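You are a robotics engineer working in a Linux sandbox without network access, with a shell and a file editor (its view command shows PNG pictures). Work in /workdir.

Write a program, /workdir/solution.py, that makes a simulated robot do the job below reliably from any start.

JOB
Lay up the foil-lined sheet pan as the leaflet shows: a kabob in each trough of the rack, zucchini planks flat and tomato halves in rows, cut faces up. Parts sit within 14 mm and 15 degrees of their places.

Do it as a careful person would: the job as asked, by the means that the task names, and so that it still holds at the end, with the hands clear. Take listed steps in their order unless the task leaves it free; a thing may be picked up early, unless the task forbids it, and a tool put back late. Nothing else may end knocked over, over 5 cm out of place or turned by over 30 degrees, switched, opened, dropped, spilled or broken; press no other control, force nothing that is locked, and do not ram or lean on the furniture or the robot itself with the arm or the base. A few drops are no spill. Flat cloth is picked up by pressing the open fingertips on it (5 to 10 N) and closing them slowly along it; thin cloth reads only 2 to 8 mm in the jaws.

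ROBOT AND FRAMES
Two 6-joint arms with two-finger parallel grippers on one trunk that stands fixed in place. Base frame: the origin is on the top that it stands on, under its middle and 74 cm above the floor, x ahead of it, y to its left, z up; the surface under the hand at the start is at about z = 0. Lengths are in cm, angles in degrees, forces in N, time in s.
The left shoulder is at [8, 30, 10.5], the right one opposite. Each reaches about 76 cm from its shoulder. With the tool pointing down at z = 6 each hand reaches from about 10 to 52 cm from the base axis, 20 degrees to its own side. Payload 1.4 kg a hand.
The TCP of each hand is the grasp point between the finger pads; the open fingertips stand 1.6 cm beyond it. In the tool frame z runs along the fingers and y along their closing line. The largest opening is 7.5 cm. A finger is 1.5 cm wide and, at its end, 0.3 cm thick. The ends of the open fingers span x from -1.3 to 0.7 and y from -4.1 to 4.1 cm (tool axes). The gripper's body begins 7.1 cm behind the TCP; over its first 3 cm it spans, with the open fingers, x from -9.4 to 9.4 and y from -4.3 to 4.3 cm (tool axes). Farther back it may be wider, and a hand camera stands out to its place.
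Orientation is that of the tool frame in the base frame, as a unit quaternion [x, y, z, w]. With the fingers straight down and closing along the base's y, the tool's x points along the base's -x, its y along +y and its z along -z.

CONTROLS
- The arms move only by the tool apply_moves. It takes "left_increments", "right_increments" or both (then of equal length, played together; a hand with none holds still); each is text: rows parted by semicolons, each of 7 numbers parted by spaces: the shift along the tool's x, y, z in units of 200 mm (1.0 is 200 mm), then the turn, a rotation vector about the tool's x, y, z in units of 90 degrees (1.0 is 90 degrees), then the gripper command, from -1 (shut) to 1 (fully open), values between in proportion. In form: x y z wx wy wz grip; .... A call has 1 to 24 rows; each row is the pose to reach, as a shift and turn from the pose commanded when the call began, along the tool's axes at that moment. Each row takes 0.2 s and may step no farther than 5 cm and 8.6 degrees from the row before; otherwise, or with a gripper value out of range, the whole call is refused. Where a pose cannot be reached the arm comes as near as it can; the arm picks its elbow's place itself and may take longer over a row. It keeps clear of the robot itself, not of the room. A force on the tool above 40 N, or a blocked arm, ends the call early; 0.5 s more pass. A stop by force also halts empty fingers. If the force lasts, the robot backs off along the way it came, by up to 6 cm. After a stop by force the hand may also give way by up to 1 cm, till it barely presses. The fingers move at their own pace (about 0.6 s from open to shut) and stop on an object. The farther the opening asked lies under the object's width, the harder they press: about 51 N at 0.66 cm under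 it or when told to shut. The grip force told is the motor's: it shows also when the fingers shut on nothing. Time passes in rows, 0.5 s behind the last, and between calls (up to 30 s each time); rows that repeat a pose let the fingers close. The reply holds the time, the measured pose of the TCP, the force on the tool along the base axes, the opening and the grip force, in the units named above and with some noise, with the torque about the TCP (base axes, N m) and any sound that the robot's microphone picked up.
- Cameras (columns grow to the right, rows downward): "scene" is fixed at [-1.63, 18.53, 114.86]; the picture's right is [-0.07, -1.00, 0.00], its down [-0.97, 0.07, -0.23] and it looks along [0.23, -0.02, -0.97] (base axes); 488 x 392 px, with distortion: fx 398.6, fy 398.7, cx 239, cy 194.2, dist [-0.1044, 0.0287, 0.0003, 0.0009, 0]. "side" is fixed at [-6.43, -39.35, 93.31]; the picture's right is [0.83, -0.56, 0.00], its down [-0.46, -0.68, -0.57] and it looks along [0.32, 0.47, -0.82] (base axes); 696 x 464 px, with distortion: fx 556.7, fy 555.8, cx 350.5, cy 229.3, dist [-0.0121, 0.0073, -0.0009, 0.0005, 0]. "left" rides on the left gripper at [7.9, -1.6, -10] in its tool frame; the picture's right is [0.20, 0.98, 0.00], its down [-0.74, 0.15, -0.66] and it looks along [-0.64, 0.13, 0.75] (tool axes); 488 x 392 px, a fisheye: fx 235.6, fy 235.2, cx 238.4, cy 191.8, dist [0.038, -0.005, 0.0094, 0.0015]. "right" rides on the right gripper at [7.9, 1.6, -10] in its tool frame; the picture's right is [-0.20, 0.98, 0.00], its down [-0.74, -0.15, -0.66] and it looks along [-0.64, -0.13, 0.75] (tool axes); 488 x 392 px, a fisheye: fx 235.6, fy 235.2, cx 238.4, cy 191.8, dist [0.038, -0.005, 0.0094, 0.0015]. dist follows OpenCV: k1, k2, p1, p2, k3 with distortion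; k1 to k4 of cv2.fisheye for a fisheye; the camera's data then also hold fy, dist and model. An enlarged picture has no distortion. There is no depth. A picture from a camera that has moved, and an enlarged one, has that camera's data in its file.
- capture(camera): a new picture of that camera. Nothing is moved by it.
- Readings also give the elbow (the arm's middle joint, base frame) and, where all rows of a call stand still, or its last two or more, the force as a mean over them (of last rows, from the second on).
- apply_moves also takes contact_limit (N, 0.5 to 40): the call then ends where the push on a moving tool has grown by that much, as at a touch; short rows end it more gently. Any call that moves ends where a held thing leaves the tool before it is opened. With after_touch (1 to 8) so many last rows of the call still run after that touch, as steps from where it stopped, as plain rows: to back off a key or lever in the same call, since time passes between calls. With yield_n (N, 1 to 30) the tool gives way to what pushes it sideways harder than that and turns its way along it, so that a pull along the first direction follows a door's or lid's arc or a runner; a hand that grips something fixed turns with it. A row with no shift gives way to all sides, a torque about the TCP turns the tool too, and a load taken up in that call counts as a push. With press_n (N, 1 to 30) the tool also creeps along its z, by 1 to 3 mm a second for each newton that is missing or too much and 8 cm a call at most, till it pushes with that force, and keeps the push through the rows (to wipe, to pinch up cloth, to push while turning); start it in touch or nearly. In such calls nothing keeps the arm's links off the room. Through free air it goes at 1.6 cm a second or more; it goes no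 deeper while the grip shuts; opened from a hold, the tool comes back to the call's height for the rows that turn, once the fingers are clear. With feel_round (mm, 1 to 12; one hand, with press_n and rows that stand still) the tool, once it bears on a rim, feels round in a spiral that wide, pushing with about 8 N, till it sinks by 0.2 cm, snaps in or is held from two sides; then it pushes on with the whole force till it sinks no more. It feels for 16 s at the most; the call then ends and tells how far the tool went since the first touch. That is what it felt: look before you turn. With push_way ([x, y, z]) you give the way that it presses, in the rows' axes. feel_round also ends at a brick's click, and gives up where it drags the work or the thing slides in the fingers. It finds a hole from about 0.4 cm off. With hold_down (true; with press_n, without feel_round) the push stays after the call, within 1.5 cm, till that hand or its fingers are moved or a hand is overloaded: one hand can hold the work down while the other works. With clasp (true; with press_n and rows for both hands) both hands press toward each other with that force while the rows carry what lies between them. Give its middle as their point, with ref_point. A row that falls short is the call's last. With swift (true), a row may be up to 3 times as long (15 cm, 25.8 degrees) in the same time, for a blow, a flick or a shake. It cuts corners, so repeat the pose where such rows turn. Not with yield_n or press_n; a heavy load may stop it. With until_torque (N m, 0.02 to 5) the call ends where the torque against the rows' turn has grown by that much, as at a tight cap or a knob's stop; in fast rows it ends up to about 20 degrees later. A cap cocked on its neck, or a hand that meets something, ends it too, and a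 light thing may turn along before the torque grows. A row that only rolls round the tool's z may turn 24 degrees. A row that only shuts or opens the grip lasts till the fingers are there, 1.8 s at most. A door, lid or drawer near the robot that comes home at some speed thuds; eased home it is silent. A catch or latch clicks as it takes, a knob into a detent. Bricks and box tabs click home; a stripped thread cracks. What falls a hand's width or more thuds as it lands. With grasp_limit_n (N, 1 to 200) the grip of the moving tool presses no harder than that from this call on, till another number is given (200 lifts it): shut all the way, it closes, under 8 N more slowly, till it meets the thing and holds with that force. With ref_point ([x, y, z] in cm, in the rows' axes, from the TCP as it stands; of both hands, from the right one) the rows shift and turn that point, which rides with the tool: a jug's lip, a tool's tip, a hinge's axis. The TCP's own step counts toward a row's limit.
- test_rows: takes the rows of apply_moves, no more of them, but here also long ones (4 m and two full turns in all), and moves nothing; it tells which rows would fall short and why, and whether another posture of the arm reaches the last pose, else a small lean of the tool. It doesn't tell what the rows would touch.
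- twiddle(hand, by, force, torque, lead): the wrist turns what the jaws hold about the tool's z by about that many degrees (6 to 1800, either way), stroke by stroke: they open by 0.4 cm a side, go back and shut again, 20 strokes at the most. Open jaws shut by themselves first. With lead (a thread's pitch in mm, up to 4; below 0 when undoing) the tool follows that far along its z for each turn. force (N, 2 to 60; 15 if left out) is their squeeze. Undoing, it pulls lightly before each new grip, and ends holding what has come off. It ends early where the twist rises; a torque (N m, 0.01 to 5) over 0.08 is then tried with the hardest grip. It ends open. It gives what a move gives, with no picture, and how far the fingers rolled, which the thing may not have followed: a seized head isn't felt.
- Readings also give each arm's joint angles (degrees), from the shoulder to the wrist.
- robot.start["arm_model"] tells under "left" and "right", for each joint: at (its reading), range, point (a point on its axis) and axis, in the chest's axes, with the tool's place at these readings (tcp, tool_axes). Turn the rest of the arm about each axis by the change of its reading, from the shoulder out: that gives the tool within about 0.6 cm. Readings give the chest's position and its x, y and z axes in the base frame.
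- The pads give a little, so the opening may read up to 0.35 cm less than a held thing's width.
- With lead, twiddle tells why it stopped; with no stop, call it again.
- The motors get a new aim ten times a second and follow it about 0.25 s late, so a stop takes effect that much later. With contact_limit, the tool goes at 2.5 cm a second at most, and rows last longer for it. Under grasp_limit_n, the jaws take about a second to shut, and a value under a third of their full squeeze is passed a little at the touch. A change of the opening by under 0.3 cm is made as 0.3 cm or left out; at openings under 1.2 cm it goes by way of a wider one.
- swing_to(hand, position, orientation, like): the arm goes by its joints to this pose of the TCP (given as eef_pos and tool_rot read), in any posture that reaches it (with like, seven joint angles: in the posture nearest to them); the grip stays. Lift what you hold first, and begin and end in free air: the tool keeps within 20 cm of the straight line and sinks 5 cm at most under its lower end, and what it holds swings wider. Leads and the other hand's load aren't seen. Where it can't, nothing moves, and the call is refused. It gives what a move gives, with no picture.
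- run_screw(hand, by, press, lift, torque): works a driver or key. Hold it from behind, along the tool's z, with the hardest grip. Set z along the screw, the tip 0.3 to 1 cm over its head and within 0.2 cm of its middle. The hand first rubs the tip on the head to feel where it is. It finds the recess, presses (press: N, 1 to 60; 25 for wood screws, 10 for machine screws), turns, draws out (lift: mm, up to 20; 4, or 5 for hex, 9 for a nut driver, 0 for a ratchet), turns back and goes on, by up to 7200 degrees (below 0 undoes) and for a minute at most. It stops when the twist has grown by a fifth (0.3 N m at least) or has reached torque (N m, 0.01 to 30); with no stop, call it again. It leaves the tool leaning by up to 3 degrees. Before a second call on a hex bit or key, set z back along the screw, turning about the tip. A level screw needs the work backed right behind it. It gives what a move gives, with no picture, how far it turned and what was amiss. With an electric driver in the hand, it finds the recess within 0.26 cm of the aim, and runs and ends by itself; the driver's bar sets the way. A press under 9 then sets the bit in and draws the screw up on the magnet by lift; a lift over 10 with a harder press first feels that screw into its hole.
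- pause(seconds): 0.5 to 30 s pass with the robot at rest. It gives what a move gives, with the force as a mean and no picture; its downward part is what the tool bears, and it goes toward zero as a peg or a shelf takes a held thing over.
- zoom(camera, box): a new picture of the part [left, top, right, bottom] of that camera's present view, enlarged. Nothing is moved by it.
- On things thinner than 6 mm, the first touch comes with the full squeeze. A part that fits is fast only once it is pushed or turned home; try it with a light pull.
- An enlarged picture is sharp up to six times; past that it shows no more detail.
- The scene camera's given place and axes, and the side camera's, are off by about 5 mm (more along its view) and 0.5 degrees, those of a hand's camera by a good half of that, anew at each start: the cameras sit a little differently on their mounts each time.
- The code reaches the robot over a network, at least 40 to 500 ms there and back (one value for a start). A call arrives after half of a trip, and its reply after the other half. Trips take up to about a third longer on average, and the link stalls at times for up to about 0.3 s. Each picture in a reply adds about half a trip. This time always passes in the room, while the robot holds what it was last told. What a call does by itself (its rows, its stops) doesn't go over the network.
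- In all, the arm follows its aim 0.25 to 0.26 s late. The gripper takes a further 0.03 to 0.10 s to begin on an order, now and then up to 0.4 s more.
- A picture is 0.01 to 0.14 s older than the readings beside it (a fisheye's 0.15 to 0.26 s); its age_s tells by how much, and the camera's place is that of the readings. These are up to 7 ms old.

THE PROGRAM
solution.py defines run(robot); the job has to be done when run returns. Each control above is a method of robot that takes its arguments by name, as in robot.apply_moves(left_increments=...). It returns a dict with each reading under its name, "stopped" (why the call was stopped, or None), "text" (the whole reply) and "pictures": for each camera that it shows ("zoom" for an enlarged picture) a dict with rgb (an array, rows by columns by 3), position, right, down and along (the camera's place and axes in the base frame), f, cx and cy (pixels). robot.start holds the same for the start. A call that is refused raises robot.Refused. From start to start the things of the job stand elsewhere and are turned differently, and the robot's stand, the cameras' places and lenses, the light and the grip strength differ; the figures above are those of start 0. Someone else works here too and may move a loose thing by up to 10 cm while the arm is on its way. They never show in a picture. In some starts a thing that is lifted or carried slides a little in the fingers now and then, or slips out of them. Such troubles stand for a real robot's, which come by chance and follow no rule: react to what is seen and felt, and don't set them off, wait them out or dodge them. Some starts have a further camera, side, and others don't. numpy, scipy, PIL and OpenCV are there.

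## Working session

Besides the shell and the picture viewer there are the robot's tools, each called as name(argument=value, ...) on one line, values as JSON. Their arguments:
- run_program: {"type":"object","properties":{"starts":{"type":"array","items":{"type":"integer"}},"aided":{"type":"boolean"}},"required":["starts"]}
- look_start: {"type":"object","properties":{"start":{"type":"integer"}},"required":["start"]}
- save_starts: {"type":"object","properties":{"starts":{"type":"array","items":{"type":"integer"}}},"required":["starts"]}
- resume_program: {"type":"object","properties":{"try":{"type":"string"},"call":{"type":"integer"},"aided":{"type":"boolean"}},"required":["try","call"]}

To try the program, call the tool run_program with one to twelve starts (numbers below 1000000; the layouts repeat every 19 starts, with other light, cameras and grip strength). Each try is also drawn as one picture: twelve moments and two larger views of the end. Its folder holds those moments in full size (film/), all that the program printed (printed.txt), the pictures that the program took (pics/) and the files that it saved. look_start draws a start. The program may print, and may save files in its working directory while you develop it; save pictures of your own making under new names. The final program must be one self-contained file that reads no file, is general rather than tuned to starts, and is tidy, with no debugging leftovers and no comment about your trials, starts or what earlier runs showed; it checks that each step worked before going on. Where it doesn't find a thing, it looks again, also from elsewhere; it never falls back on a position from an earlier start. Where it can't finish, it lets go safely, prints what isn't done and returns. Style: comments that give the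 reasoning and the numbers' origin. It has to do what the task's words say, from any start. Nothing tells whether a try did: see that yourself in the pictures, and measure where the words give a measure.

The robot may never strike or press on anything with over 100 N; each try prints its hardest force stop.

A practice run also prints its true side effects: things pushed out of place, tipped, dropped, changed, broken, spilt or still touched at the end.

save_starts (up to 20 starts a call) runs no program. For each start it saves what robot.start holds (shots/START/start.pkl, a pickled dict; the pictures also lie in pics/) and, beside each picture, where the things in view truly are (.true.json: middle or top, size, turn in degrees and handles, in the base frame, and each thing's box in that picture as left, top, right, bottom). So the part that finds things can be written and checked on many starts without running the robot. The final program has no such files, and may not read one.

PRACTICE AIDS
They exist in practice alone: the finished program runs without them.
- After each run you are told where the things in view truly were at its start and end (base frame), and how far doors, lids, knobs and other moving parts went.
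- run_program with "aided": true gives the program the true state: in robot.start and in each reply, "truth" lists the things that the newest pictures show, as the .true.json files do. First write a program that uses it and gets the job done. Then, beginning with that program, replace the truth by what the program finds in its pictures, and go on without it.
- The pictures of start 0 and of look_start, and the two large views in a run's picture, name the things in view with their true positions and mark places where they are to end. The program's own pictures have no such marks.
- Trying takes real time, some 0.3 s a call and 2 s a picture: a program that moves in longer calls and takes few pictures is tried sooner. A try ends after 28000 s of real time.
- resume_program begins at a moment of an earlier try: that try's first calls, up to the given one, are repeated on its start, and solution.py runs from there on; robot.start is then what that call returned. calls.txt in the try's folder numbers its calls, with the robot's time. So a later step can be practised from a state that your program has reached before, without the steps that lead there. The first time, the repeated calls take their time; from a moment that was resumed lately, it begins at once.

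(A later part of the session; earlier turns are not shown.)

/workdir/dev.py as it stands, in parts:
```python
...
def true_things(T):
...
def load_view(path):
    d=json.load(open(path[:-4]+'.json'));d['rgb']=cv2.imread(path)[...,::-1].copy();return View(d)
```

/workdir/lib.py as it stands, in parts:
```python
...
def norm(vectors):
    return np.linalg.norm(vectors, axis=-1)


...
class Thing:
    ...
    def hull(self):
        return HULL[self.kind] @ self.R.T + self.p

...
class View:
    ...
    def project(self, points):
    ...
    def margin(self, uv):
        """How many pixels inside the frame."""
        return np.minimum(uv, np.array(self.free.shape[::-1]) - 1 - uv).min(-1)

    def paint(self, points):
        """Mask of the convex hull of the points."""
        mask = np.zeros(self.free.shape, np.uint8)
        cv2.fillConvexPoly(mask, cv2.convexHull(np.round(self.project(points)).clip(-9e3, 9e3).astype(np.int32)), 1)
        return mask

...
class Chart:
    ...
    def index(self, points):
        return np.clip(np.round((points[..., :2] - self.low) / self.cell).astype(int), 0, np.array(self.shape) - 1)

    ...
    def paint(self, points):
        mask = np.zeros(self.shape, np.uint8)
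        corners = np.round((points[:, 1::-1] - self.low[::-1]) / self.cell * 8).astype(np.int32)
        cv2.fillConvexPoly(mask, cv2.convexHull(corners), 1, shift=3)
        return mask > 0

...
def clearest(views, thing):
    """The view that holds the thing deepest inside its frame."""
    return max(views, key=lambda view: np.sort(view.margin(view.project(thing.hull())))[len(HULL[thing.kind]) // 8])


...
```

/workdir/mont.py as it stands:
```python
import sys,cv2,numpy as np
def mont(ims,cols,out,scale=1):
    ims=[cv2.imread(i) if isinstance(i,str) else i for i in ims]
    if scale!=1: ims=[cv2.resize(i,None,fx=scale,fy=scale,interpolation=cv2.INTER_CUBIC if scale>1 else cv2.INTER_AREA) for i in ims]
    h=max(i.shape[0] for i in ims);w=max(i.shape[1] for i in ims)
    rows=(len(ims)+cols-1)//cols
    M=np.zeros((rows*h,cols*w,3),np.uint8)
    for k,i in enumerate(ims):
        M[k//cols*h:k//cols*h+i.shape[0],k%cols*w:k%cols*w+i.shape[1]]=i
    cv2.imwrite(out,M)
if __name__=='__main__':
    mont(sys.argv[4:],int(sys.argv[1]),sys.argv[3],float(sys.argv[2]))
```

View /workdir/runs/049_start70/film.png

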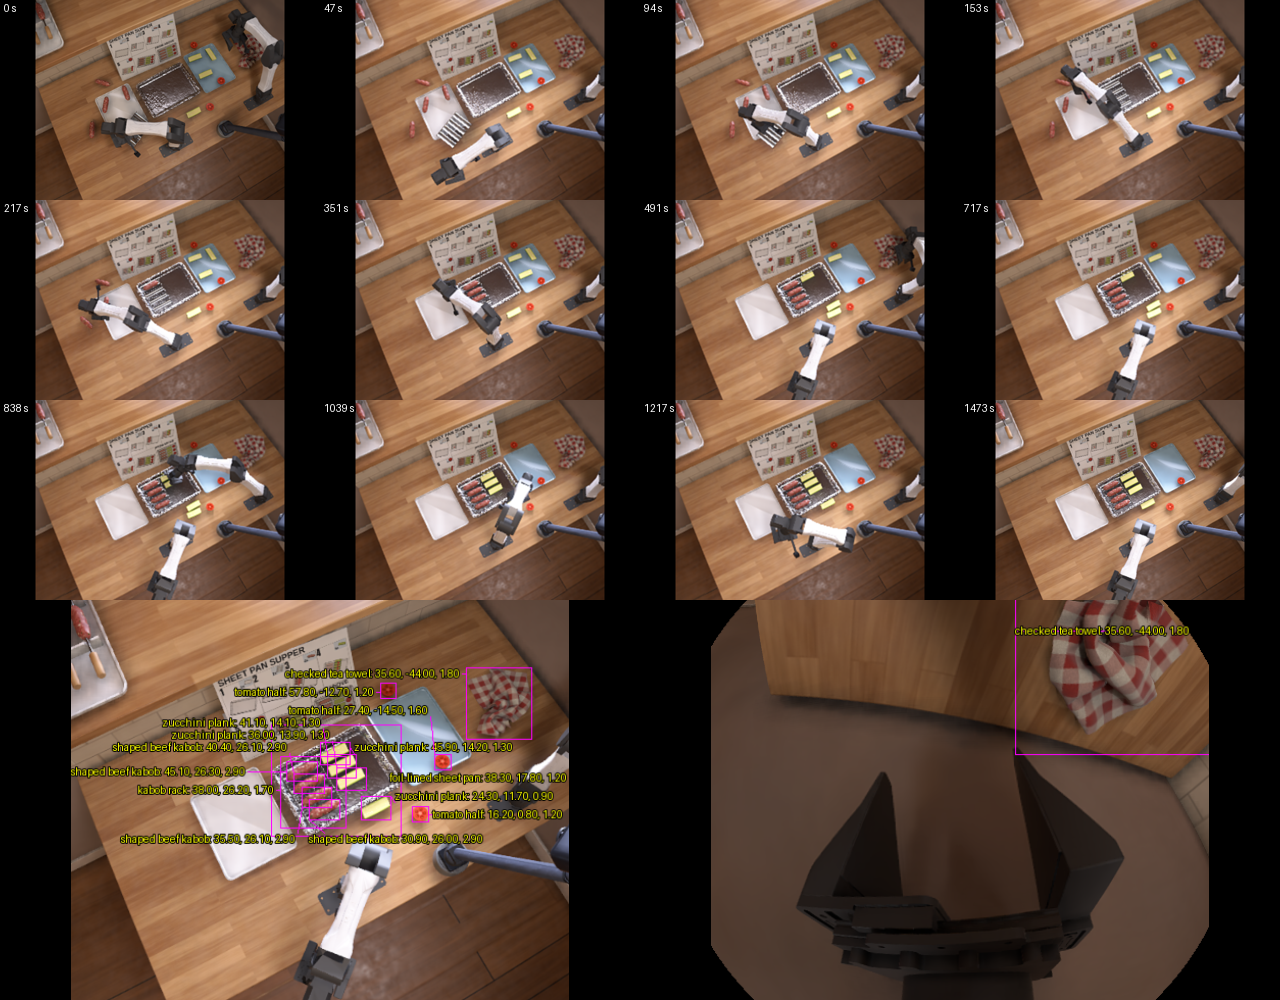

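```bash
cd /workdir; ls runs/049_start70/*survey* | tr '\n' ' ' | sed 's/runs\/049_start70\///g'; echo; grep -n survey runs/049_start70/log.txt | cut -c1-420 | sed -n '1,3p;7,12p'; sed -n 1,80p shim.py | grep -n "def dbg_survey" -A22
```

```text
010_survey.jpg 038_survey.jpg 070_survey.jpg 104_survey.jpg 138_survey.jpg 170_survey.jpg 204_survey.jpg 235_survey.jpg 267_survey.jpg 308_survey.jpg 346_survey.jpg 385_survey.jpg 427_survey.jpg 462_survey.jpg 471_survey.jpg 479_survey.jpg 483_survey.jpg 517_survey.jpg 547_survey.jpg 568_survey.jpg 597_survey.jpg 606_survey.jpg 614_survey.jpg 618_survey.jpg 620_survey.jpg 622_survey.jpg 624_survey.jpg 626_survey.jpg 628_survey.jpg 630_survey.jpg 632_survey.jpg 637_survey.jpg 639_survey.jpg 641_survey.jpg 662_survey.jpg 671_survey.jpg 679_survey.jpg 683_survey.jpg 685_survey.jpg 687_survey.jpg 689_survey.jpg 691_survey.jpg 693_survey.jpg 695_survey.jpg 697_survey.jpg 702_survey.jpg 704_survey.jpg 706_survey.jpg 708_survey.jpg 710_survey.jpg 712_survey.jpg 714_survey.jpg 716_survey.jpg 
2:  13  10 survey kab(47.3 57.3 146) kab(48.4 43.0 172) kab(61.8 52.9 43) kab(37.1 71.1 152) lea(56.1 20.5 -2) pan(38.1 18.7 1) pla(46.3 -18.0 0) pla(35.5 -7.2 87) pla(48.8 -7.4 85) pla(40.0 51.0 89) pla(38.3 -12.8 89) rac(25.0 48.7 23) tom(15.8 2.0 0) tom(26.9 -13.3 0) tom(57.2 -11.6 0)
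12:  81  38 survey kab(47.3 57.3 146) kab(48.4 43.0 172) kab(61.8 52.9 43) kab(37.1 71.1 152) lea(56.1 20.5 -2) pan(38.1 18.7 1) pla(46.3 -18.0 0) pla(35.5 -7.2 87) pla(48.8 -7.4 85) pla(40.0 51.0 89) pla(38.3 -12.8 89) rac(25.1 48.7 23) tom(15.8 2.0 0) tom(26.9 -13.3 0) tom(57.2 -11.6 0)
27: 131  70 survey kab(47.3 57.4 146) kab(48.4 43.0 172) kab(61.8 52.9 43) kab(37.1 71.1 151) lea(56.1 20.5 -2) pan(38.1 18.7 1) pla(46.3 -18.0 0) pla(35.5 -7.2 87) pla(48.8 -7.4 85) pla(39.1 51.0 89) pla(38.3 -12.8 89) rac(37.8 27.0 90) tom(15.8 2.0 0) tom(26.9 -13.3 0) tom(57.2 -11.6 0)
89: 378 204 survey kab(44.9 27.3 89) kab(30.7 27.2 88) kab(35.4 26.9 88 q0.58) kab(40.5 27.0 89 q0.55) lea(56.1 20.5 -2) pan(38.1 18.7 1) pla(46.3 -18.0 0) pla(35.5 -7.2 87) pla(48.8 -7.4 85) pla(39.1 51.0 89) pla(38.3 -12.8 89) rac(37.8 27.1 91) tom(15.8 2.0 0) tom(26.9 -13.3 0) tom(57.2 -11.6 0)
104: 437 235 survey kab(44.9 27.4 89) kab(30.7 27.2 88) kab(35.4 26.9 88 q0.59) kab(40.5 27.0 89 q0.55) lea(56.1 20.5 -2) pan(38.1 18.7 1) pla(46.3 -18.0 0) pla(45.5 15.2 91) pla(48.8 -7.4 85) pla(39.1 51.0 89) pla(38.3 -12.8 89) rac(37.8 27.1 90) tom(15.8 2.0 0) tom(26.9 -13.3 0) tom(57.2 -11.6 0)
119: 497 267 survey kab(44.9 27.3 89) kab(30.7 27.2 88) kab(35.4 27.0 87 q0.59) kab(40.5 27.0 89 q0.55) lea(56.1 20.5 -2) pan(38.1 18.7 1) pla(45.5 15.1 91) pla(48.8 -7.4 85) pla(39.1 51.0 89) pla(38.3 -12.8 89) rac(37.8 27.0 89) tom(15.8 2.0 0) tom(26.9 -13.3 0) tom(57.2 -11.6 0)
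137: 575 308 survey kab(44.9 27.4 89) kab(30.7 27.2 88) kab(35.4 27.0 87 q0.59) kab(40.5 27.0 89 q0.55) lea(56.1 20.5 -2) pan(38.1 18.7 1) pla(45.5 15.1 91) pla(48.8 -7.6 86) pla(39.1 51.0 89) pla(38.3 -12.8 89) rac(37.8 27.0 89) tom(15.8 2.0 0) tom(26.9 -13.3 0) tom(57.2 -11.6 0)
155: 641 346 survey kab(44.9 27.3 89) kab(30.7 27.2 88) kab(35.4 26.9 88 q0.59) kab(40.5 27.0 89 q0.55) lea(56.1 20.5 -2) pan(38.1 18.7 1) pla(45.5 15.1 91) pla(48.9 -7.5 87) pla(39.1 51.0 89) pla(38.3 -12.8 89) rac(37.8 27.0 89) tom(15.8 2.0 0) tom(26.9 -13.3 0) tom(57.2 -11.6 0)
173: 718 385 survey kab(44.9 27.4 89) kab(30.7 27.2 88) kab(35.4 26.9 88 q0.60) kab(40.5 27.0 89 q0.55) lea(56.1 20.5 -2) pan(38.1 18.7 1) pla(45.5 15.2 90) pla(48.7 -7.6 87) pla(39.1 51.0 89) pla(38.3 -12.8 89) rac(37.8 27.0 89) tom(15.8 2.0 0) tom(26.9 -13.3 0) tom(57.2 -11.6 0)
27:def dbg_survey(job,views):
28-    ch=Chart(.2)
29-    for v in views:
30-        for i,c in enumerate('bgr'): v.maps[c]=v.rgb[...,2-i].astype(np.float32)
31-    m=ch.mosaic(views,'bgr',2)[0];im=np.dstack([m[c] for c in 'bgr']).astype(np.uint8)
32-    im[tuple(ch.index(job.towel[::7]).T)]=(255,255,0)
33-    for t in job.things:
34-        P=t.outline(job.scene.P)[0];r=P-job.scene.P;P=job.scene.P+r*((2-job.scene.P[2])/r[:,2:])
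35-        im[tuple(ch.index(P).T)]=(255,0,255) if t.kind not in FOOD else (0,0,0) if t.kind=='plank' else (255,255,255)
36-    cv2.imwrite('%03d_survey.jpg'%STATE['n'],im[::-1,::-1])
37-    log('survey',' '.join('%s(%.1f %.1f %d%s)'%(t.kind[:3],*t.p[:2],t.yaw,' q%.2f'%t.quality if t.quality<.6 else '') for t in sorted(job.things,key=lambda t:t.kind)))
38-    REC.append((STATE['n'],[(t.kind,t.p,t.R) for t in job.things],job.towel[::3],[(h.causes,h.finger_shift()) for h in job.hands]))
39-    pickle.dump(REC,open('rec.pkl','wb'))
40-class _Robot:
41-    def __init__(s,r): s.r=r;s.start=r.start;s.Refused=r.Refused;s.truth={}
42-    def __getattr__(s,name):
43-        f=getattr(s.r,name)
44-        def call(**k):
45-            STATE['n']+=1
46-            r=f(**k)
47-            STATE['t']=r.get('time_s',STATE['t'])
48-            if r.get('truth'): s.truth[STATE['n']]=r['truth']
49-            if r.get('stopped'): log('  STOPPED',r['stopped'],r['text'][-400:].replace('\n',' | '))
```

```bash
cd /workdir; python3 mont.py 2 0.75 m.png runs/049_start70/267_survey.jpg runs/049_start70/483_survey.jpg runs/049_start70/597_survey.jpg runs/049_start70/614_survey.jpg; ls runs/049_start70/pics | sed -n '1,14p' | tr '\n' ' '; grep -n survey runs/049_start70/log.txt | cut -c1-330 | sed -n '14,24p' | sed 's/kab([^)]*) //g; s/lea([^)]*) //; s/pan([^)]*) //'
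```

```text
000_left.json 000_left.png 000_right.json 000_right.png 000_scene.json 000_scene.png 000_side.json 000_side.png 006_zoom.json 006_zoom.png 007_zoom.json 007_zoom.png 008_zoom.json 008_zoom.png 204: 854 462 survey pla(45.5 15.2 91) pla(40.6 15.2 90) pla(39.1 51.0 89) pla(38.3 -12.8 89) rac(37.8 27.0 89) tom(15.8 2.0 0) tom(26.9 -13.3 0) tom(57.2 -11.6 0)
206: 872 471 survey pla(45.5 15.2 91) pla(40.6 15.2 90) pla(39.1 51.0 89) pla(38.3 -12.8 89) rac(37.8 27.0 89) tom(15.8 2.0 0) tom(26.9 -13.3 0) tom(57.2 -11.6 0)
207: 883 479 survey pla(45.5 15.2 91) pla(40.6 15.2 90) pla(39.1 51.0 89) pla(38.3 -12.8 89) rac(37.8 27.0 89) tom(15.8 2.0 0) tom(26.9 -13.3 0) tom(57.2 -11.6 0)
210: 900 483 survey pla(45.5 15.2 91) pla(40.6 15.2 90) pla(17.0 12.6 85 q0.49) pla(21.5 10.2 93 q0.37) pla(39.1 51.0 89) pla(38.3 -12.8 89) rac(37.8 27.0 89) tom(15.8 2.0 0) tom(26.9 -13.3 0) tom(57.2 -11.6 0)
225: 971 517 survey pla(45.5 15.1 91) pla(40.6 15.2 90) pla(35.5 15.0 90 q0.60) pla(17.2 12.6 89 q0.27) pla(39.1 51.0 89) pla(38.3 -12.8 89) rac(37.8 27.1 90) tom(15.8 2.0 0) tom(26.9 -13.3 0) tom(57.2 -11.6 0)
236:1022 547 survey pla(45.5 15.1 91) pla(40.6 15.2 90 q0.60) pla(35.5 15.0 90 q0.59) pla(23.0 12.5 89 q0.46) pla(39.1 51.0 89) pla(38.3 -12.8 89) rac(37.8 27.0 89) tom(15.8 2.0 0) tom(26.9 -13.3 0) tom(57.2 -11.6 0)
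243:1059 568 survey pla(45.5 15.2 91) pla(40.7 15.2 90) pla(35.6 15.0 90 q0.59) pla(23.0 12.6 89 q0.46) pla(39.1 51.0 89) pla(38.3 -12.8 89) rac(37.8 27.1 89) tom(15.8 2.0 0) tom(26.9 -13.3 0) tom(57.2 -11.6 0)
254:1110 597 survey pla(45.5 15.2 91) pla(23.9 12.8 89) pla(40.7 15.2 90) pla(35.6 15.0 90 q0.59) pla(39.1 51.0 89) pla(38.3 -12.8 89) rac(37.8 27.1 89) tom(15.8 2.0 0) tom(26.9 -13.3 0) tom(57.2 -11.6 0)
256:1157 606 survey pla(45.5 15.2 91) pla(23.9 12.8 89) pla(40.7 15.2 90) pla(35.6 15.0 90 q0.59) pla(39.1 51.0 89) pla(38.3 -12.8 89) rac(37.8 27.1 89) tom(15.8 2.0 0) tom(26.9 -13.3 0) tom(57.2 -11.6 0)
257:1168 614 survey pla(45.5 15.2 91) pla(23.9 12.8 89) pla(40.7 15.2 90) pla(35.6 15.0 90 q0.59) pla(39.1 51.0 89) pla(38.3 -12.8 89) rac(37.8 27.1 89) tom(15.8 2.0 0) tom(26.9 -13.3 0) tom(57.2 -11.6 0)
259:1185 618 survey pla(45.5 15.2 91) pla(23.9 12.8 89) pla(40.7 15.2 90) pla(35.6 15.0 90 q0.59) pla(39.1 51.0 89) pla(38.3 -12.8 89) rac(37.8 27.1 89) tom(15.8 2.0 0) tom(26.9 -13.3 0) tom(57.2 -11.6 0)
```

View /workdir/m.png

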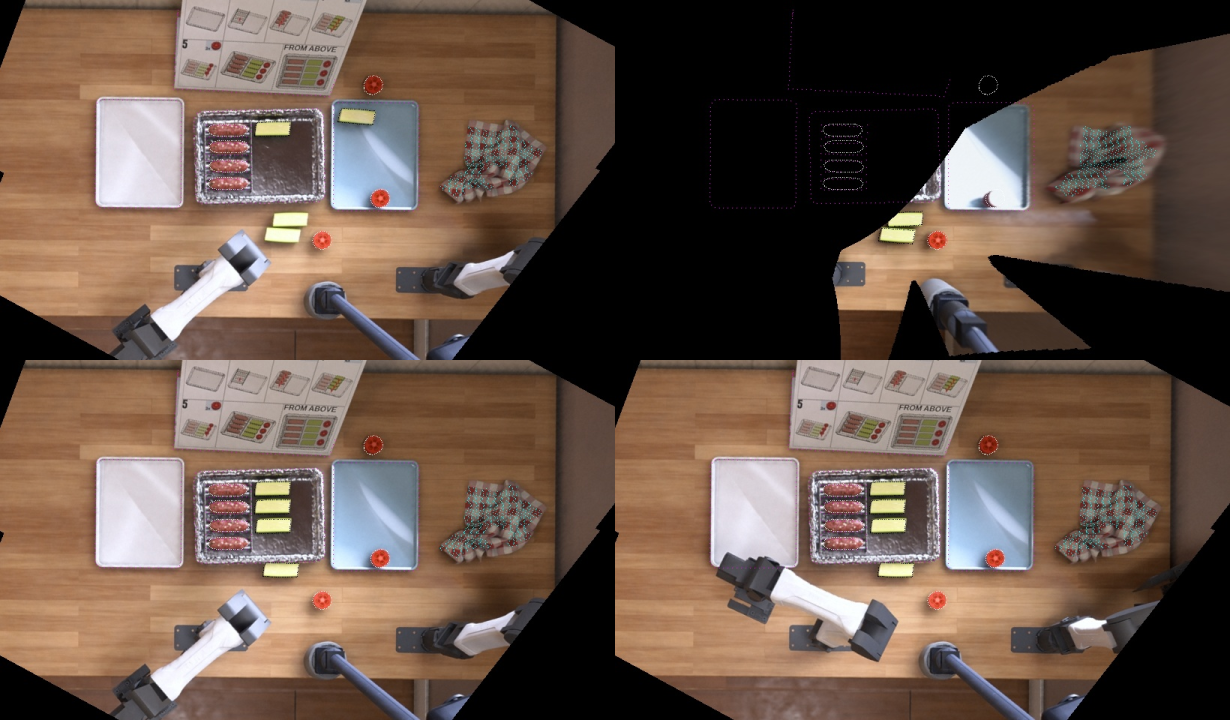

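```bash
cd /workdir; cat dev.py | head -40; sed -n '318,330p' runs/049_start70/log.txt | cut -c1-600; tail -5 runs/049_start70/calls.txt | cut -c1-300; ls runs/049_start70/pics | wc -l; ls runs/049_start70/pics | grep -E "^(26|59)" | tr '\n' ' '
```

```text
import pickle,glob,os,time
import lib
from lib import *
from mont import mont
np.set_printoptions(suppress=True,linewidth=170,precision=2)
def kind_of(n):
    for k in('tomato','plank','rack','kabob','platter','pan','leaflet','towel'):
        if k in n: return k
def true_things(T):
    out=[]
    for t in T:
        k=kind_of(t['name'])
        if k in(None,'towel'): continue
        R=about(2,t['yaw']);p=np.array(t['centre'],float)
        if k=='leaflet': R=about(2,t['yaw']+90);p=p-9*R[:,0];p[2]=0
        out.append(Thing(k,p,R))
    return out
def draw(view,things,im=None,col=(255,0,255)):
    im=view.rgb[...,::-1].copy() if im is None else im
    for t in things:
        for u in view.project(t.outline(view.P)[0]):
            if abs(u).max()<3000: cv2.circle(im,(int(u[0]*8),int(u[1]*8)),5,col,-1,cv2.LINE_AA,3)
    return im
import json
def load_view(path):
    d=json.load(open(path[:-4]+'.json'));d['rgb']=cv2.imread(path)[...,::-1].copy();return View(d)
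1453 710 survey kab(44.9 27.4 89) kab(30.7 27.2 89) kab(35.5 26.9 88 q0.58) kab(40.5 27.0 89 q0.55) lea(56.1 20.5 -2) pan(38.1 18.8 1) pla(45.5 15.2 91) pla(24.0 12.8 89) pla(40.7 15.2 90) pla(35.6 15.0 90 q0.59) pla(39.1 51.0 89) pla(38.3 -12.8 89) rac(37.8 27.1 89) tom(15.8 2.0 0) tom(26.9 -13.3 0) tom(57.2 -11.6 0)
1459 712   wide [-0.03 -0.16  0.12 -0.39 -0.   -0.19] 18.82 against 17.92
1459 712   locate right m [ 0.01 -0.1  -0.   -0.31 -0.04 -0.23] score 17.92 sd 0.2
1459 712 survey kab(44.9 27.4 89) kab(30.7 27.2 89) kab(35.5 26.9 88 q0.58) kab(40.5 27.0 89 q0.55) lea(56.1 20.5 -2) pan(38.1 18.8 1) pla(45.5 15.2 91) pla(24.0 12.8 89) pla(40.7 15.2 90) pla(35.6 15.0 90 q0.59) pla(39.1 51.0 89) pla(38.3 -12.8 89) rac(37.8 27.1 89) tom(15.8 2.0 0) tom(26.9 -13.3 0) tom(57.2 -11.6 0)
1463 714   wide [-0.08 -0.27 -0.04 -0.39 -0.06 -0.03] 14.41 against 13.42
1463 714   locate right m [-0.   -0.07 -0.03 -0.49  0.09 -0.11] score 13.42 sd 0.22
1463 714 survey kab(44.9 27.4 89) kab(30.7 27.2 89) kab(35.5 26.9 88 q0.58) kab(40.5 27.0 89 q0.55) lea(56.1 20.5 -2) pan(38.1 18.8 1) pla(45.5 15.2 91) pla(24.0 12.8 89) pla(40.7 15.2 90) pla(35.6 15.0 90 q0.59) pla(39.1 51.0 89) pla(38.3 -12.8 89) rac(37.8 27.1 89) tom(15.8 2.0 0) tom(26.9 -13.3 0) tom(57.2 -11.6 0)
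1469 715   TEXT the right forearm leant on something, up to 5 N
1469 716 survey kab(44.9 27.4 89) kab(30.7 27.2 89) kab(35.5 26.9 88 q0.58) kab(40.5 27.0 89 q0.55) lea(56.1 20.5 -2) pan(38.1 18.8 1) pla(45.5 15.2 91) pla(24.0 12.8 89) pla(40.7 15.2 90) pla(35.6 15.0 90 q0.59) pla(39.1 51.0 89) pla(38.3 -12.8 89) rac(37.8 27.1 89) tom(15.8 2.0 0) tom(26.9 -13.3 0) tom(57.2 -11.6 0)
1472 717   STOPPED stopped in row 5 (right hand): the arm was blocked; the commanded pose is now the measured one  [-62.3, 0.9, 0.0, 86.7, 81.8, 91.8, -1.2] | right_elbow: [7.1, -32.1, 36.89] | right joints allow a turn about the tool's z of: [120.0, -120.0] | the right forearm leant on something, up to 26 N | chest position: [0.01, 0.01, 10.52] | chest axes: [[1.0, 0.0, 0.0], [0.0, 1.0, 0.0], [0.0, 0.0, 1.0]] | stops so far: 1 | stopped in row 5 (right hand): the arm was blocked; the commanded pose is now the measured one
1472 717   TEXT the right forearm leant on something, up to 26 N
713 1463.7 s apply_moves
714 1464.0 s capture
715 1469.8 s apply_moves
716 1470.1 s capture
717 1472.9 s apply_moves
532
268_zoom.json 268_zoom.png 596_zoom.json 596_zoom.png 597_zoom.json 597_zoom.png 598_zoom.json 598_zoom.png 599_zoom.json 599_zoom.png 
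```

```bash
cd /workdir; cat > o1.py <<'E'
from dev import *
import sys
fs=sorted(glob.glob('runs/049_start70/pics/*_zoom.png'))
print([f[-12:-9] for f in fs][:60])
V=[load_view(f) for f in fs if 261<=int(f[-12:-9])<=269]
for p in ([17.2,12.6,1.8],[21.5,10.2,1.8],[48.8,-7.4,2.2],[45.5,15.2,2.2],[20,20,0],[12,8,0],[40,-45,0],[15.8,2,2.3]):
    v=max(V,key=lambda v:v.margin(v.project(np.array(p,float))))
    u=v.project(np.array(p,float)).round().astype(int)
    print(p,v.rgb[u[1]-2:u[1]+3,u[0]-2:u[0]+3].mean((0,1)),{k:round(float(m[u[1],u[0]]),2) for k,m in v.maps.items()})
v=max(V,key=lambda v:v.margin(v.project(np.array([19,11,1.8]))))
g=(v.maps['green']*255).astype(np.uint8)
cv2.imwrite('m.png',np.hstack([v.rgb[...,::-1],np.dstack([g]*3)]))
E
python3 o1.py
```

```text
['006', '007', '008', '009', '010', '011', '012', '044', '045', '046', '047', '048', '049', '050', '070', '084', '085', '086', '087', '088', '089', '090', '112', '124', '125', '126', '127', '128', '129', '130', '150', '162', '163', '164', '165', '166', '167', '168', '186', '197', '198', '199', '201', '202', '203', '204', '223', '235', '236', '237', '238', '239', '240', '241', '257', '268', '270', '271', '272', '273']
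[17.2, 12.6, 1.8] [250.6  254.44 228.04] {'red': 0.0, 'green': 0.17, 'pale': 1.0, 'light': 5.61, 'glitter': 0.0, 'foil': 1.0}
[21.5, 10.2, 1.8] [188.6  145.64 111.  ] {'red': 0.0, 'green': 0.0, 'pale': 0.0, 'light': 5.18, 'glitter': 0.0, 'foil': 0.0}
[48.8, -7.4, 2.2] [211.44 196.88 145.92] {'red': 0.0, 'green': 0.76, 'pale': 0.45, 'light': 5.37, 'glitter': 0.0, 'foil': 0.36}
[45.5, 15.2, 2.2] [231.28 219.24 151.32] {'red': 0.0, 'green': 1.0, 'pale': 0.18, 'light': 5.45, 'glitter': 0.0, 'foil': 0.14}
[20, 20, 0] [205.04 160.88 128.36] {'red': 0.0, 'green': 0.0, 'pale': 0.16, 'light': 5.23, 'glitter': 0.0, 'foil': 0.04}
[12, 8, 0] [229.52 189.8  156.24] {'red': 0.0, 'green': 0.0, 'pale': 0.52, 'light': 5.4, 'glitter': 0.0, 'foil': 0.44}
[40, -45, 0] [102.92  42.96  38.32] {'red': 1.0, 'green': 0.0, 'pale': 0.0, 'light': 4.48, 'glitter': 0.0, 'foil': 0.0}
[15.8, 2, 2.3] [253.76 152.56 134.16] {'red': 1.0, 'green': 0.0, 'pale': 0.0, 'light': 5.34, 'glitter': 0.98, 'foil': 0.98}
```

View /workdir/m.png

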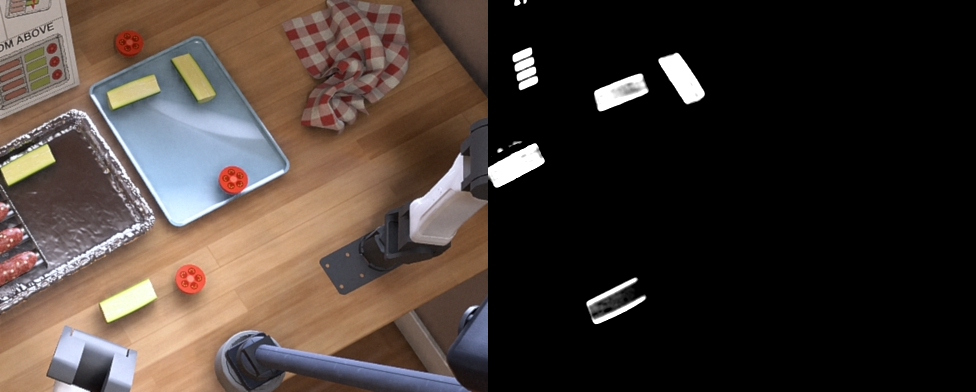

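```bash
cd /workdir; cat ev.py; cat > o2.py <<'E'
import pickle,numpy as np
T=pickle.load(open('runs/049_start70/truth.pkl','rb'))
last=None
print(list(T.values())[0][3].keys())
for n,t in sorted(T.items()):
    P=[x for x in t if 'plank' in x['name']]
    s=[{k:v for k,v in x.items() if k not in('name','box','size')} for x in P]
    if n in(267,308,483,517,528,531,540,547,568,580,597,716): 
        print(n)
        for x in s: print('   ',str(x)[:260])
E
python3 o2.py | cut -c1-280
```

```text
"""final true errors of runs: python3 ev.py runs/NNN_*"""
from p1 import *
import sys,re
NOM={'rack':[(0,8.5)],'kabob':[(x,8.5) for x in (7.15,2.38,-2.38,-7.15)],'plank':[(x,-3.65) for x in (7.15,2.38,-2.38,-7.15)],'tomato':[(x,-11.85) for x in (6.53,0,-6.53)]}
for run in sys.argv[1:]:
    L=open(f'{run}/log.txt').read()
    T=pickle.load(open(f'{run}/truth.pkl','rb'));o=[]
    if T:
        last=max(T);truth=[]
        for n in range(last,last-7,-1):
            for t in T.get(n,[]):
                if not any(s['name']==t['name'] and norm(np.array(s['centre'])-t['centre'])<.5 for s in truth): truth.append(t)
        th=true_things(truth)
    else: th=[Thing(*t) for t in pickle.load(open(f'{run}/rec.pkl','rb'))[-1][1]];truth=[]
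    pan=[t for t in th if t.kind=='pan'][0]
    for k,P in NOM.items():
        E=[]
        for t in th:
            if t.kind==k:
                d=pan.local(t.p)[:2]-np.array(P);d=d[norm(d).argmin()];E.append([*d,0 if k=='tomato' else wrap(t.yaw-pan.yaw-90,180)])
        E=np.array(E).reshape(-1,3)
        o.append('%s%d %.2f (%+.1f %+.1f) %.0f°'%(k[0],len(E),norm(E[:,:2]).max(),*E[:,:2].mean(0),abs(E[:,2]).max()) if len(E) else k+' none')
    F=[float(x) for x in re.findall(r'shut \S+ (\S+)',L)]
    print(run[5:],*o,'| moves',L.count('MOVE'),'search',L.count('SEARCH'),'tilted',[t.get('tilt') for t in truth if t.get('tilt') and kind_of(t['name']) in STEPS])
dict_keys(['name', 'centre', 'size', 'yaw', 'tilt', 'foot_top_z'])
267
    {'centre': [17.5, 11.2, 0.9], 'yaw': 87.0, 'tilt': 0, 'foot_top_z': [0.0, 1.8]}
    {'centre': [45.8, 14.2, 1.3], 'yaw': -89.0, 'tilt': 0, 'foot_top_z': [0.4, 2.2]}
    {'centre': [21.7, 9.2, 0.9], 'yaw': -88.0, 'tilt': 0, 'foot_top_z': [0.0, 1.8]}
    {'centre': [49.3, -8.4, 1.3], 'yaw': -95.0, 'tilt': 0, 'foot_top_z': [0.4, 2.2]}
308
    {'centre': [17.5, 11.2, 0.9], 'yaw': 87.0, 'tilt': 0, 'foot_top_z': [0.0, 1.8]}
    {'centre': [45.8, 14.2, 1.3], 'yaw': -89.0, 'tilt': 0, 'foot_top_z': [0.4, 2.2]}
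    {'centre': [21.7, 9.2, 0.9], 'yaw': -88.0, 'tilt': 0, 'foot_top_z': [0.0, 1.8]}
    {'centre': [49.3, -8.6, 1.3], 'yaw': -94.0, 'tilt': 0, 'foot_top_z': [0.4, 2.2]}
483
    {'centre': [17.4, 11.3, 0.9], 'yaw': 87.0, 'tilt': 0, 'foot_top_z': [0.0, 1.8]}
    {'centre': [45.8, 14.2, 1.3], 'yaw': -89.0, 'tilt': 0, 'foot_top_z': [0.4, 2.2]}
    {'centre': [21.7, 9.2, 0.9], 'yaw': -88.0, 'tilt': 0, 'foot_top_z': [0.0, 1.8]}
    {'centre': [41.1, 14.1, 1.3], 'yaw': -89.0, 'tilt': 0, 'foot_top_z': [0.4, 2.2]}
517
    {'centre': [17.4, 11.3, 0.9], 'yaw': 87.0, 'tilt': 0, 'foot_top_z': [0.0, 1.8]}
    {'centre': [45.8, 14.2, 1.3], 'yaw': -89.0, 'tilt': 0, 'foot_top_z': [0.4, 2.2]}
    {'centre': [36.0, 13.8, 1.3], 'yaw': -88.0, 'tilt': 0, 'foot_top_z': [0.4, 2.2]}
    {'centre': [41.1, 14.1, 1.3], 'yaw': -89.0, 'tilt': 0, 'foot_top_z': [0.4, 2.2]}
528
    {'centre': [17.5, 11.3, 0.9], 'yaw': 87.0, 'tilt': 0, 'foot_top_z': [0.0, 1.8]}
    {'centre': [45.8, 14.2, 1.3], 'yaw': -89.0, 'tilt': 0, 'foot_top_z': [0.4, 2.2]}
    {'centre': [36.0, 13.8, 1.3], 'yaw': -88.0, 'tilt': 0, 'foot_top_z': [0.4, 2.2]}
    {'centre': [41.1, 14.1, 1.3], 'yaw': -89.0, 'tilt': 0, 'foot_top_z': [0.4, 2.2]}
531
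    {'centre': [23.5, 11.3, 0.9], 'yaw': 90.0, 'tilt': 0, 'foot_top_z': [0.0, 1.8]}
    {'centre': [45.8, 14.2, 1.3], 'yaw': -89.0, 'tilt': 0, 'foot_top_z': [0.4, 2.2]}
    {'centre': [36.0, 13.8, 1.3], 'yaw': -88.0, 'tilt': 0, 'foot_top_z': [0.4, 2.2]}
    {'centre': [41.1, 14.1, 1.3], 'yaw': -89.0, 'tilt': 0, 'foot_top_z': [0.4, 2.2]}
540
    {'centre': [23.5, 11.3, 0.9], 'yaw': 90.0, 'tilt': 0, 'foot_top_z': [0.0, 1.8]}
    {'centre': [45.8, 14.2, 1.3], 'yaw': -89.0, 'tilt': 0, 'foot_top_z': [0.4, 2.2]}
    {'centre': [36.0, 13.8, 1.3], 'yaw': -88.0, 'tilt': 0, 'foot_top_z': [0.4, 2.2]}
    {'centre': [41.1, 14.1, 1.3], 'yaw': -89.0, 'tilt': 0, 'foot_top_z': [0.4, 2.2]}
547
    {'centre': [23.5, 11.3, 0.9], 'yaw': 90.0, 'tilt': 0, 'foot_top_z': [0.0, 1.8]}
    {'centre': [45.8, 14.2, 1.3], 'yaw': -89.0, 'tilt': 0, 'foot_top_z': [0.4, 2.2]}
    {'centre': [36.0, 13.8, 1.3], 'yaw': -88.0, 'tilt': 0, 'foot_top_z': [0.4, 2.2]}
    {'centre': [41.1, 14.1, 1.3], 'yaw': -89.0, 'tilt': 0, 'foot_top_z': [0.4, 2.2]}
568
    {'centre': [23.5, 11.3, 0.9], 'yaw': 90.0, 'tilt': 0, 'foot_top_z': [0.0, 1.8]}
    {'centre': [45.9, 14.2, 1.3], 'yaw': -88.0, 'tilt': 0, 'foot_top_z': [0.4, 2.2]}
    {'centre': [36.0, 13.9, 1.3], 'yaw': -88.0, 'tilt': 0, 'foot_top_z': [0.4, 2.2]}
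    {'centre': [41.1, 14.1, 1.3], 'yaw': -88.0, 'tilt': 0, 'foot_top_z': [0.4, 2.2]}
580
    {'centre': [23.5, 11.3, 0.9], 'yaw': 90.0, 'tilt': 0, 'foot_top_z': [0.0, 1.8]}
    {'centre': [45.9, 14.2, 1.3], 'yaw': -88.0, 'tilt': 0, 'foot_top_z': [0.4, 2.2]}
    {'centre': [36.0, 13.9, 1.3], 'yaw': -88.0, 'tilt': 0, 'foot_top_z': [0.4, 2.2]}
    {'centre': [41.1, 14.1, 1.3], 'yaw': -88.0, 'tilt': 0, 'foot_top_z': [0.4, 2.2]}
597
    {'centre': [24.3, 11.7, 0.9], 'yaw': 90.0, 'tilt': 0, 'foot_top_z': [0.0, 1.8]}
    {'centre': [45.9, 14.2, 1.3], 'yaw': -88.0, 'tilt': 0, 'foot_top_z': [0.4, 2.2]}
    {'centre': [36.0, 13.9, 1.3], 'yaw': -88.0, 'tilt': 0, 'foot_top_z': [0.4, 2.2]}
    {'centre': [41.1, 14.1, 1.3], 'yaw': -88.0, 'tilt': 0, 'foot_top_z': [0.4, 2.2]}
716
    {'centre': [24.3, 11.7, 0.9], 'yaw': 90.0, 'tilt': 0, 'foot_top_z': [0.0, 1.8]}
    {'centre': [45.9, 14.2, 1.3], 'yaw': -88.0, 'tilt': 0, 'foot_top_z': [0.4, 2.2]}
    {'centre': [36.0, 13.9, 1.3], 'yaw': -88.0, 'tilt': 0, 'foot_top_z': [0.4, 2.2]}
    {'centre': [41.1, 14.1, 1.3], 'yaw': -88.0, 'tilt': 0, 'foot_top_z': [0.4, 2.2]}
```

```bash
cd /workdir; sed -n '226,253p' runs/049_start70/log.txt | grep -v survey | cut -c1-200; sed -n '527,533p' runs/049_start70/calls.txt; python3 - <<'E'
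import pickle,numpy as np
T=pickle.load(open('runs/049_start70/truth.pkl','rb'))
for n in (528,529,530,531,532,582,583):
    print(n,[(x['centre'],x['tilt']) for x in T.get(n,[]) if 'plank' in x['name'] and x['centre'][0]<30])
print([(x['name'],x['tilt']) for x in T[716] if x.get('tilt')])
E
cat m4.py; grep -h -B3 "held thing left" runs/0[2-4]*/log.txt | grep -E "STOPPED|shut" | cut -c1-90 | head -60
```

```text
 971 518 MOVE plank [17.19 12.61  0.9 ] 89.17 -> [30.76 14.91  1.3 ] left [0. 0. 0. 0. 1.] lean 0.0 skew 0 5.7 0.0 0.6
 988 522   locate left m [ 0.01 -0.11 -0.01 -0.1  -0.56  0.02] score 37.67 sd 0.19
 988 522   seen plank [17.19 12.6   1.07] m [-0.   -0.01  0.17 -0.49 -0.35 -2.79] support 0.79
 992 524   at [-0.05  0.04 -0.01] F [1.0, 0.0, -0.6]
 994 526   at [ 0.05  0.07 -0.04] F [-0.2, -0.9, 0.1]
 998 528 shut 3.58 4.7
1000 530   seen plank [-0.09 -0.16  0.87] m [ 0.06  0.04 -0.   -0.15  1.92  0.37] support 0.89
1003 531   STOPPED stopped in row 8 (left hand): the held thing left the tool; the commanded pose is now the measured one _width: 7.5 | right_gripper_force: 0.1 | right_joint angles: [-123.7, -7.3, 0.
1010 536 opened 3.7
1022 547 rack [37.8  27.03  1.7 ] 89.96 match 2.36 truth [([37.9, 26.1, 1.7], 91.0)]
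1022 548 MOVE plank [23.04 12.54  0.9 ] 89.26 -> [30.74 14.91  1.3 ] left [0.  0.  0.  0.  0.5] lean 0.0 skew 0 4.3 2.42 1.35
1039 552   locate left m [ 0.1   0.02  0.02 -0.36 -0.34 -0.15] score 36.88 sd 0.18
1039 552   seen plank [23.22 12.6   1.07] m [ 0.18  0.06  0.17 -0.53 -0.39  0.17] support 0.75
1043 554   STOPPED stopped in row 3 (left hand): the force on the tool changed by as much as was asked; the commanded pose now lies on the row's line, as far along as the tool got 123.7, -7.3, 0.0, 10
1046 557 opened 4.98
1059 568 rack [37.83 27.08  1.7 ] 89.93 match 2.4 truth [([38.0, 26.2, 1.7], 92.0)]
1059 569 MOVE plank [23.04 12.57  0.9 ] 89.25 -> [30.83 14.95  1.3 ] right [18.   0.   0.   0.   0.5] lean 0.0 skew 0 4.3 2.75 1.17
1077 573   wide [ 0.2  -0.31  0.31 -0.95  0.33  1.65] 22.58 against 10.89
1077 573   locate right m [ 0.2  -0.31  0.31 -0.95  0.33  1.65] score 22.58 sd 0.63
1077 573   seen plank [23.06 12.5   0.97] m [ 0.01 -0.07  0.07 -0.53 -0.51 -1.29] support 0.87
1084 577   at [-0.16 -0.04 -0.25] F [-0.4, 0.8, 1.3]
1088 580   at [-0.11  0.03 -0.13] F [-2.0, -1.5, -0.2]
1091 582 shut 3.51 7.2
1093 583   STOPPED stopped in row 6 (right hand): the held thing left the tool; the commanded pose is now the measured one idth: 3.16 | right_gripper_force: 0.1 | right_joint angles: [65.5, 33.4, 0.0,
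1097 586 opened 3.86
1110 597 rack [37.84 27.06  1.7 ] 89.94 match 2.38 truth [([38.0, 26.2, 1.7], 92.0)]
527 997.3 s apply_moves
528 998.8 s pause
529 1000.6 s apply_moves
530 1001.0 s capture
531 1003.6 s apply_moves
532 1005.0 s pause
533 1006.3 s pause
528 [([17.5, 11.3, 0.9], 0)]
529 [([17.6, 10.9, 4.4], 0)]
530 [([17.6, 10.9, 4.4], 0)]
531 [([23.5, 11.3, 0.9], 0)]
532 [([23.5, 11.3, 0.9], 0)]
582 [([23.7, 11.5, 0.9], 0)]
583 [([24.3, 11.7, 0.9], 0)]
[('shaped beef kabob', 2), ('shaped beef kabob', 7), ('shaped beef kabob', 173), ('shaped beef kabob', 7)]
# true height of the carried thing at each call between lift and descent, per move
import pickle,sys,re,numpy as np
from dev import kind_of
for run in sys.argv[1:]:
    T=pickle.load(open(run+'/truth.pkl','rb'));L=open(run+'/log.txt').read().split('\n');out=[]
    for i,l in enumerate(L):
        if ' MOVE ' in l:
            kind=l.split()[3];goal=float(re.findall(r'-> \[([^\]]*)\]',l)[0].split()[2])
            seen=[];
            for m in L[i+1:]:
                if ' MOVE ' in m or 'survey' in m: break
                if ' seen ' in m: seen.append(int(m.split()[1]))
            if len(seen)<3: continue
            def z(n):
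                zs=[t['centre'][2] for t in T.get(n,[]) if kind_of(t['name'])==kind]
                return max(zs) if zs else np.nan
            out.append('%s%+.1f/%+.1f'%(kind[0],z(seen[2])-goal-(3.8 if kind=='kabob' else 3.65),z(seen[2]+1)-goal-(3.3 if kind=='kabob' else 3.15)))
    print(run[5:],' '.join(out))
 210 109 shut 3.0 6.3
 213 110   STOPPED stopped in row 6 (left hand): the held thing left the tool; the command
 627 338   STOPPED stopped in row 1 (right hand): the held thing left the tool; the comman
1035 554   STOPPED stopped in row 1 (right hand): the held thing left the tool; the comman
 161  78   STOPPED stopped in row 1 (left hand): the held thing left the tool; the command
 200 100 shut 2.89 0.4
 204 103 shut 2.74 13.1
 205 104   STOPPED stopped in row 5 (left hand): the held thing left the tool; the command
 411 216   STOPPED stopped in row 1 (left hand): the held thing left the tool; the command
 474 254   STOPPED stopped in row 1 (left hand): the held thing left the tool; the command
 586 313   STOPPED stopped in row 1 (right hand): the held thing left the tool; the comman
 630 334   STOPPED stopped in row 1 (right hand): the held thing left the tool; the comman
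 733 388   STOPPED stopped in row 1 (right hand): the held thing left the tool; the comman
 776 409   STOPPED stopped in row 1 (right hand): the held thing left the tool; the comman
 877 461   STOPPED stopped in row 1 (right hand): the held thing left the tool; the comman
 922 484   STOPPED stopped in row 1 (right hand): the held thing left the tool; the comman
 967 507   STOPPED stopped in row 1 (right hand): the held thing left the tool; the comman
1011 529   STOPPED stopped in row 1 (right hand): the held thing left the tool; the comman
1054 550   STOPPED stopped in row 1 (right hand): the held thing left the tool; the comman
1100 574   STOPPED stopped in row 1 (right hand): the held thing left the tool; the comman
1143 595   STOPPED stopped in row 1 (right hand): the held thing left the tool; the comman
1186 616   STOPPED stopped in row 1 (right hand): the held thing left the tool; the comman
1229 637   STOPPED stopped in row 1 (right hand): the held thing left the tool; the comman
1273 658   STOPPED stopped in row 1 (right hand): the held thing left the tool; the comman
1318 681   STOPPED stopped in row 1 (left hand): the held thing left the tool; the command
1361 703   STOPPED stopped in row 1 (right hand): the held thing left the tool; the comman
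1514 783 shut 3.57 5.4
1516 784   STOPPED stopped in row 6 (right hand): the held thing left the tool; the comman
1560 807   STOPPED stopped in row 1 (right hand): the held thing left the tool; the comman
1597 827   STOPPED stopped in row 1 (right hand): the held thing left the tool; the comman
1636 848   STOPPED stopped in row 1 (right hand): the held thing left the tool; the comman
1680 870   STOPPED stopped in row 1 (right hand): the held thing left the tool; the comman
1778 920   STOPPED stopped in row 1 (right hand): the held thing left the tool; the comman
1816 941   STOPPED stopped in row 1 (right hand): the held thing left the tool; the comman
1854 962   STOPPED stopped in row 1 (right hand): the held thing left the tool; the comman
1890 983   STOPPED stopped in row 1 (right hand): the held thing left the tool; the comman
1928 1004   STOPPED stopped in row 1 (right hand): the held thing left the tool; the comma
1963 1024   STOPPED stopped in row 1 (right hand): the held thing left the tool; the comma
2000 1045   STOPPED stopped in row 1 (right hand): the held thing left the tool; the comma
2044 1070   STOPPED stopped in row 1 (right hand): the held thing left the tool; the comma
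  98  49 shut 3.34 33.0
 100  50   STOPPED stopped in row 6 (left hand): the held thing left the tool; the command
 244 137 shut 3.0 5.4
 246 138   STOPPED stopped in row 4 (left hand): the held thing left the tool; the command
 667 337 shut 4.21 0.1
 671 340   STOPPED stopped in row 1 (right hand): the held thing left the tool; the comman
 671 340 shut 4.21 0.0
 675 343   STOPPED stopped in row 1 (right hand): the held thing left the tool; the comman
 737 439   STOPPED stopped in row 1 (right hand): the held thing left the tool; the comman
 801 478   STOPPED stopped in row 1 (right hand): the held thing left the tool; the comman
 705 392   STOPPED stopped in row 1 (right hand): the held thing left the tool; the comman
 328 180 shut 2.99 6.2
 333 183   STOPPED stopped in row 9 (left hand): the held thing left the tool; the command
 801 448   STOPPED stopped in row 1 (right hand): the held thing left the tool; the comman
 654 334   STOPPED stopped in row 1 (right hand): the held thing left the tool; the comman
 764 399   STOPPED stopped in row 1 (right hand): the held thing left the tool; the comman
 572 294 shut 3.51 3.6
 573 295   STOPPED stopped in row 4 (right hand): the held thing left the tool; the comman
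 616 319 shut 3.74 3.9
 617 320   STOPPED stopped in row 3 (right hand): the held thing left the tool; the comman
```

```bash
cd /workdir
cat > o3.py <<'E'
# crops of planks in scene zooms / hand pictures with their green share
from dev import *
import re
out=[]
for run in sorted(glob.glob('runs/0[3-4]*')):
    try: T=pickle.load(open(run+'/truth.pkl','rb'));REC=pickle.load(open(run+'/rec.pkl','rb'))
    except Exception: continue
    if not T or not REC: continue
    fs=sorted(glob.glob(run+'/pics/*_zoom.png'))
    if len(fs)<14: continue
    pan=[p for k,p,R in REC[0][1] if k=='pan']
    ns=sorted(T)
    for group,truthn,rec in ((fs[:6],[n for n in ns if n<12],REC[0]),(fs[-7:-1],ns[-7:],REC[-1])):
        V=[load_view(f) for f in group]
        tr=[]
        for n in truthn[::-1]:
            for t in T[n]:
                if not any(s['name']==t['name'] and norm(np.array(s['centre'])-t['centre'])<.5 for s in tr): tr.append(t)
        th=true_things(tr);tp=[t for t in th if t.kind=='pan'];sp=[p for k,p,R in rec[1] if k=='pan']
        if not tp or not sp: continue
        for t in th:
            if t.kind!='plank': continue
            t.p[:2]+=(sp[0]-tp[0].p)[:2]
            v=clearest(V,t);m=v.paint(t.p+(t.hull()-t.p)*.7)>0
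            if m.sum()<50: continue
            u=v.project(t.p).astype(int)
            out.append((float(v.maps['green'][m].mean()),group[V.index(v)],u,t))
pickle.dump(out,open('glare.pkl','wb'))
g=np.array([o[0] for o in out]);print(len(g),np.percentile(g,[0,1,2,5,10,25,50]))
E
timeout 550 python3 o3.py; cat > o4.py <<'E'
from dev import *
out=sorted(pickle.load(open('glare.pkl','rb')),key=lambda o:o[0])[:14]
ims=[]
for g,f,u,t in out:
    v=load_view(f)
    crop=lambda im:cv2.getRectSubPix(im,(110,90),(float(u[0]),float(u[1])))
    a=crop(v.rgb[...,::-1].copy());b=crop(np.dstack([(v.maps['green']*255).astype(np.uint8)]*3))
    ims.append(np.vstack([a,b]));print(f[5:16],round(g,2),end='; ')
cv2.imwrite('m.png',cv2.resize(np.vstack([np.hstack(ims[:7]),np.hstack(ims[7:14])]),None,fx=1.6,fy=1.6))
E
python3 o4.py
```

```text
264 [0.33 0.34 0.84 0.87 0.95 1.   1.  ]
047_start70 0.33; 048_start70 0.33; 049_start70 0.34; 047_start70 0.35; 035_start11 0.83; 047_start70 0.84; 047_start70 0.84; 048_start70 0.84; 049_start70 0.84; 045_start13 0.86; 036_start13 0.86; 045_start13 0.86; 036_start13 0.87; 034_start8/ 0.87; 
```

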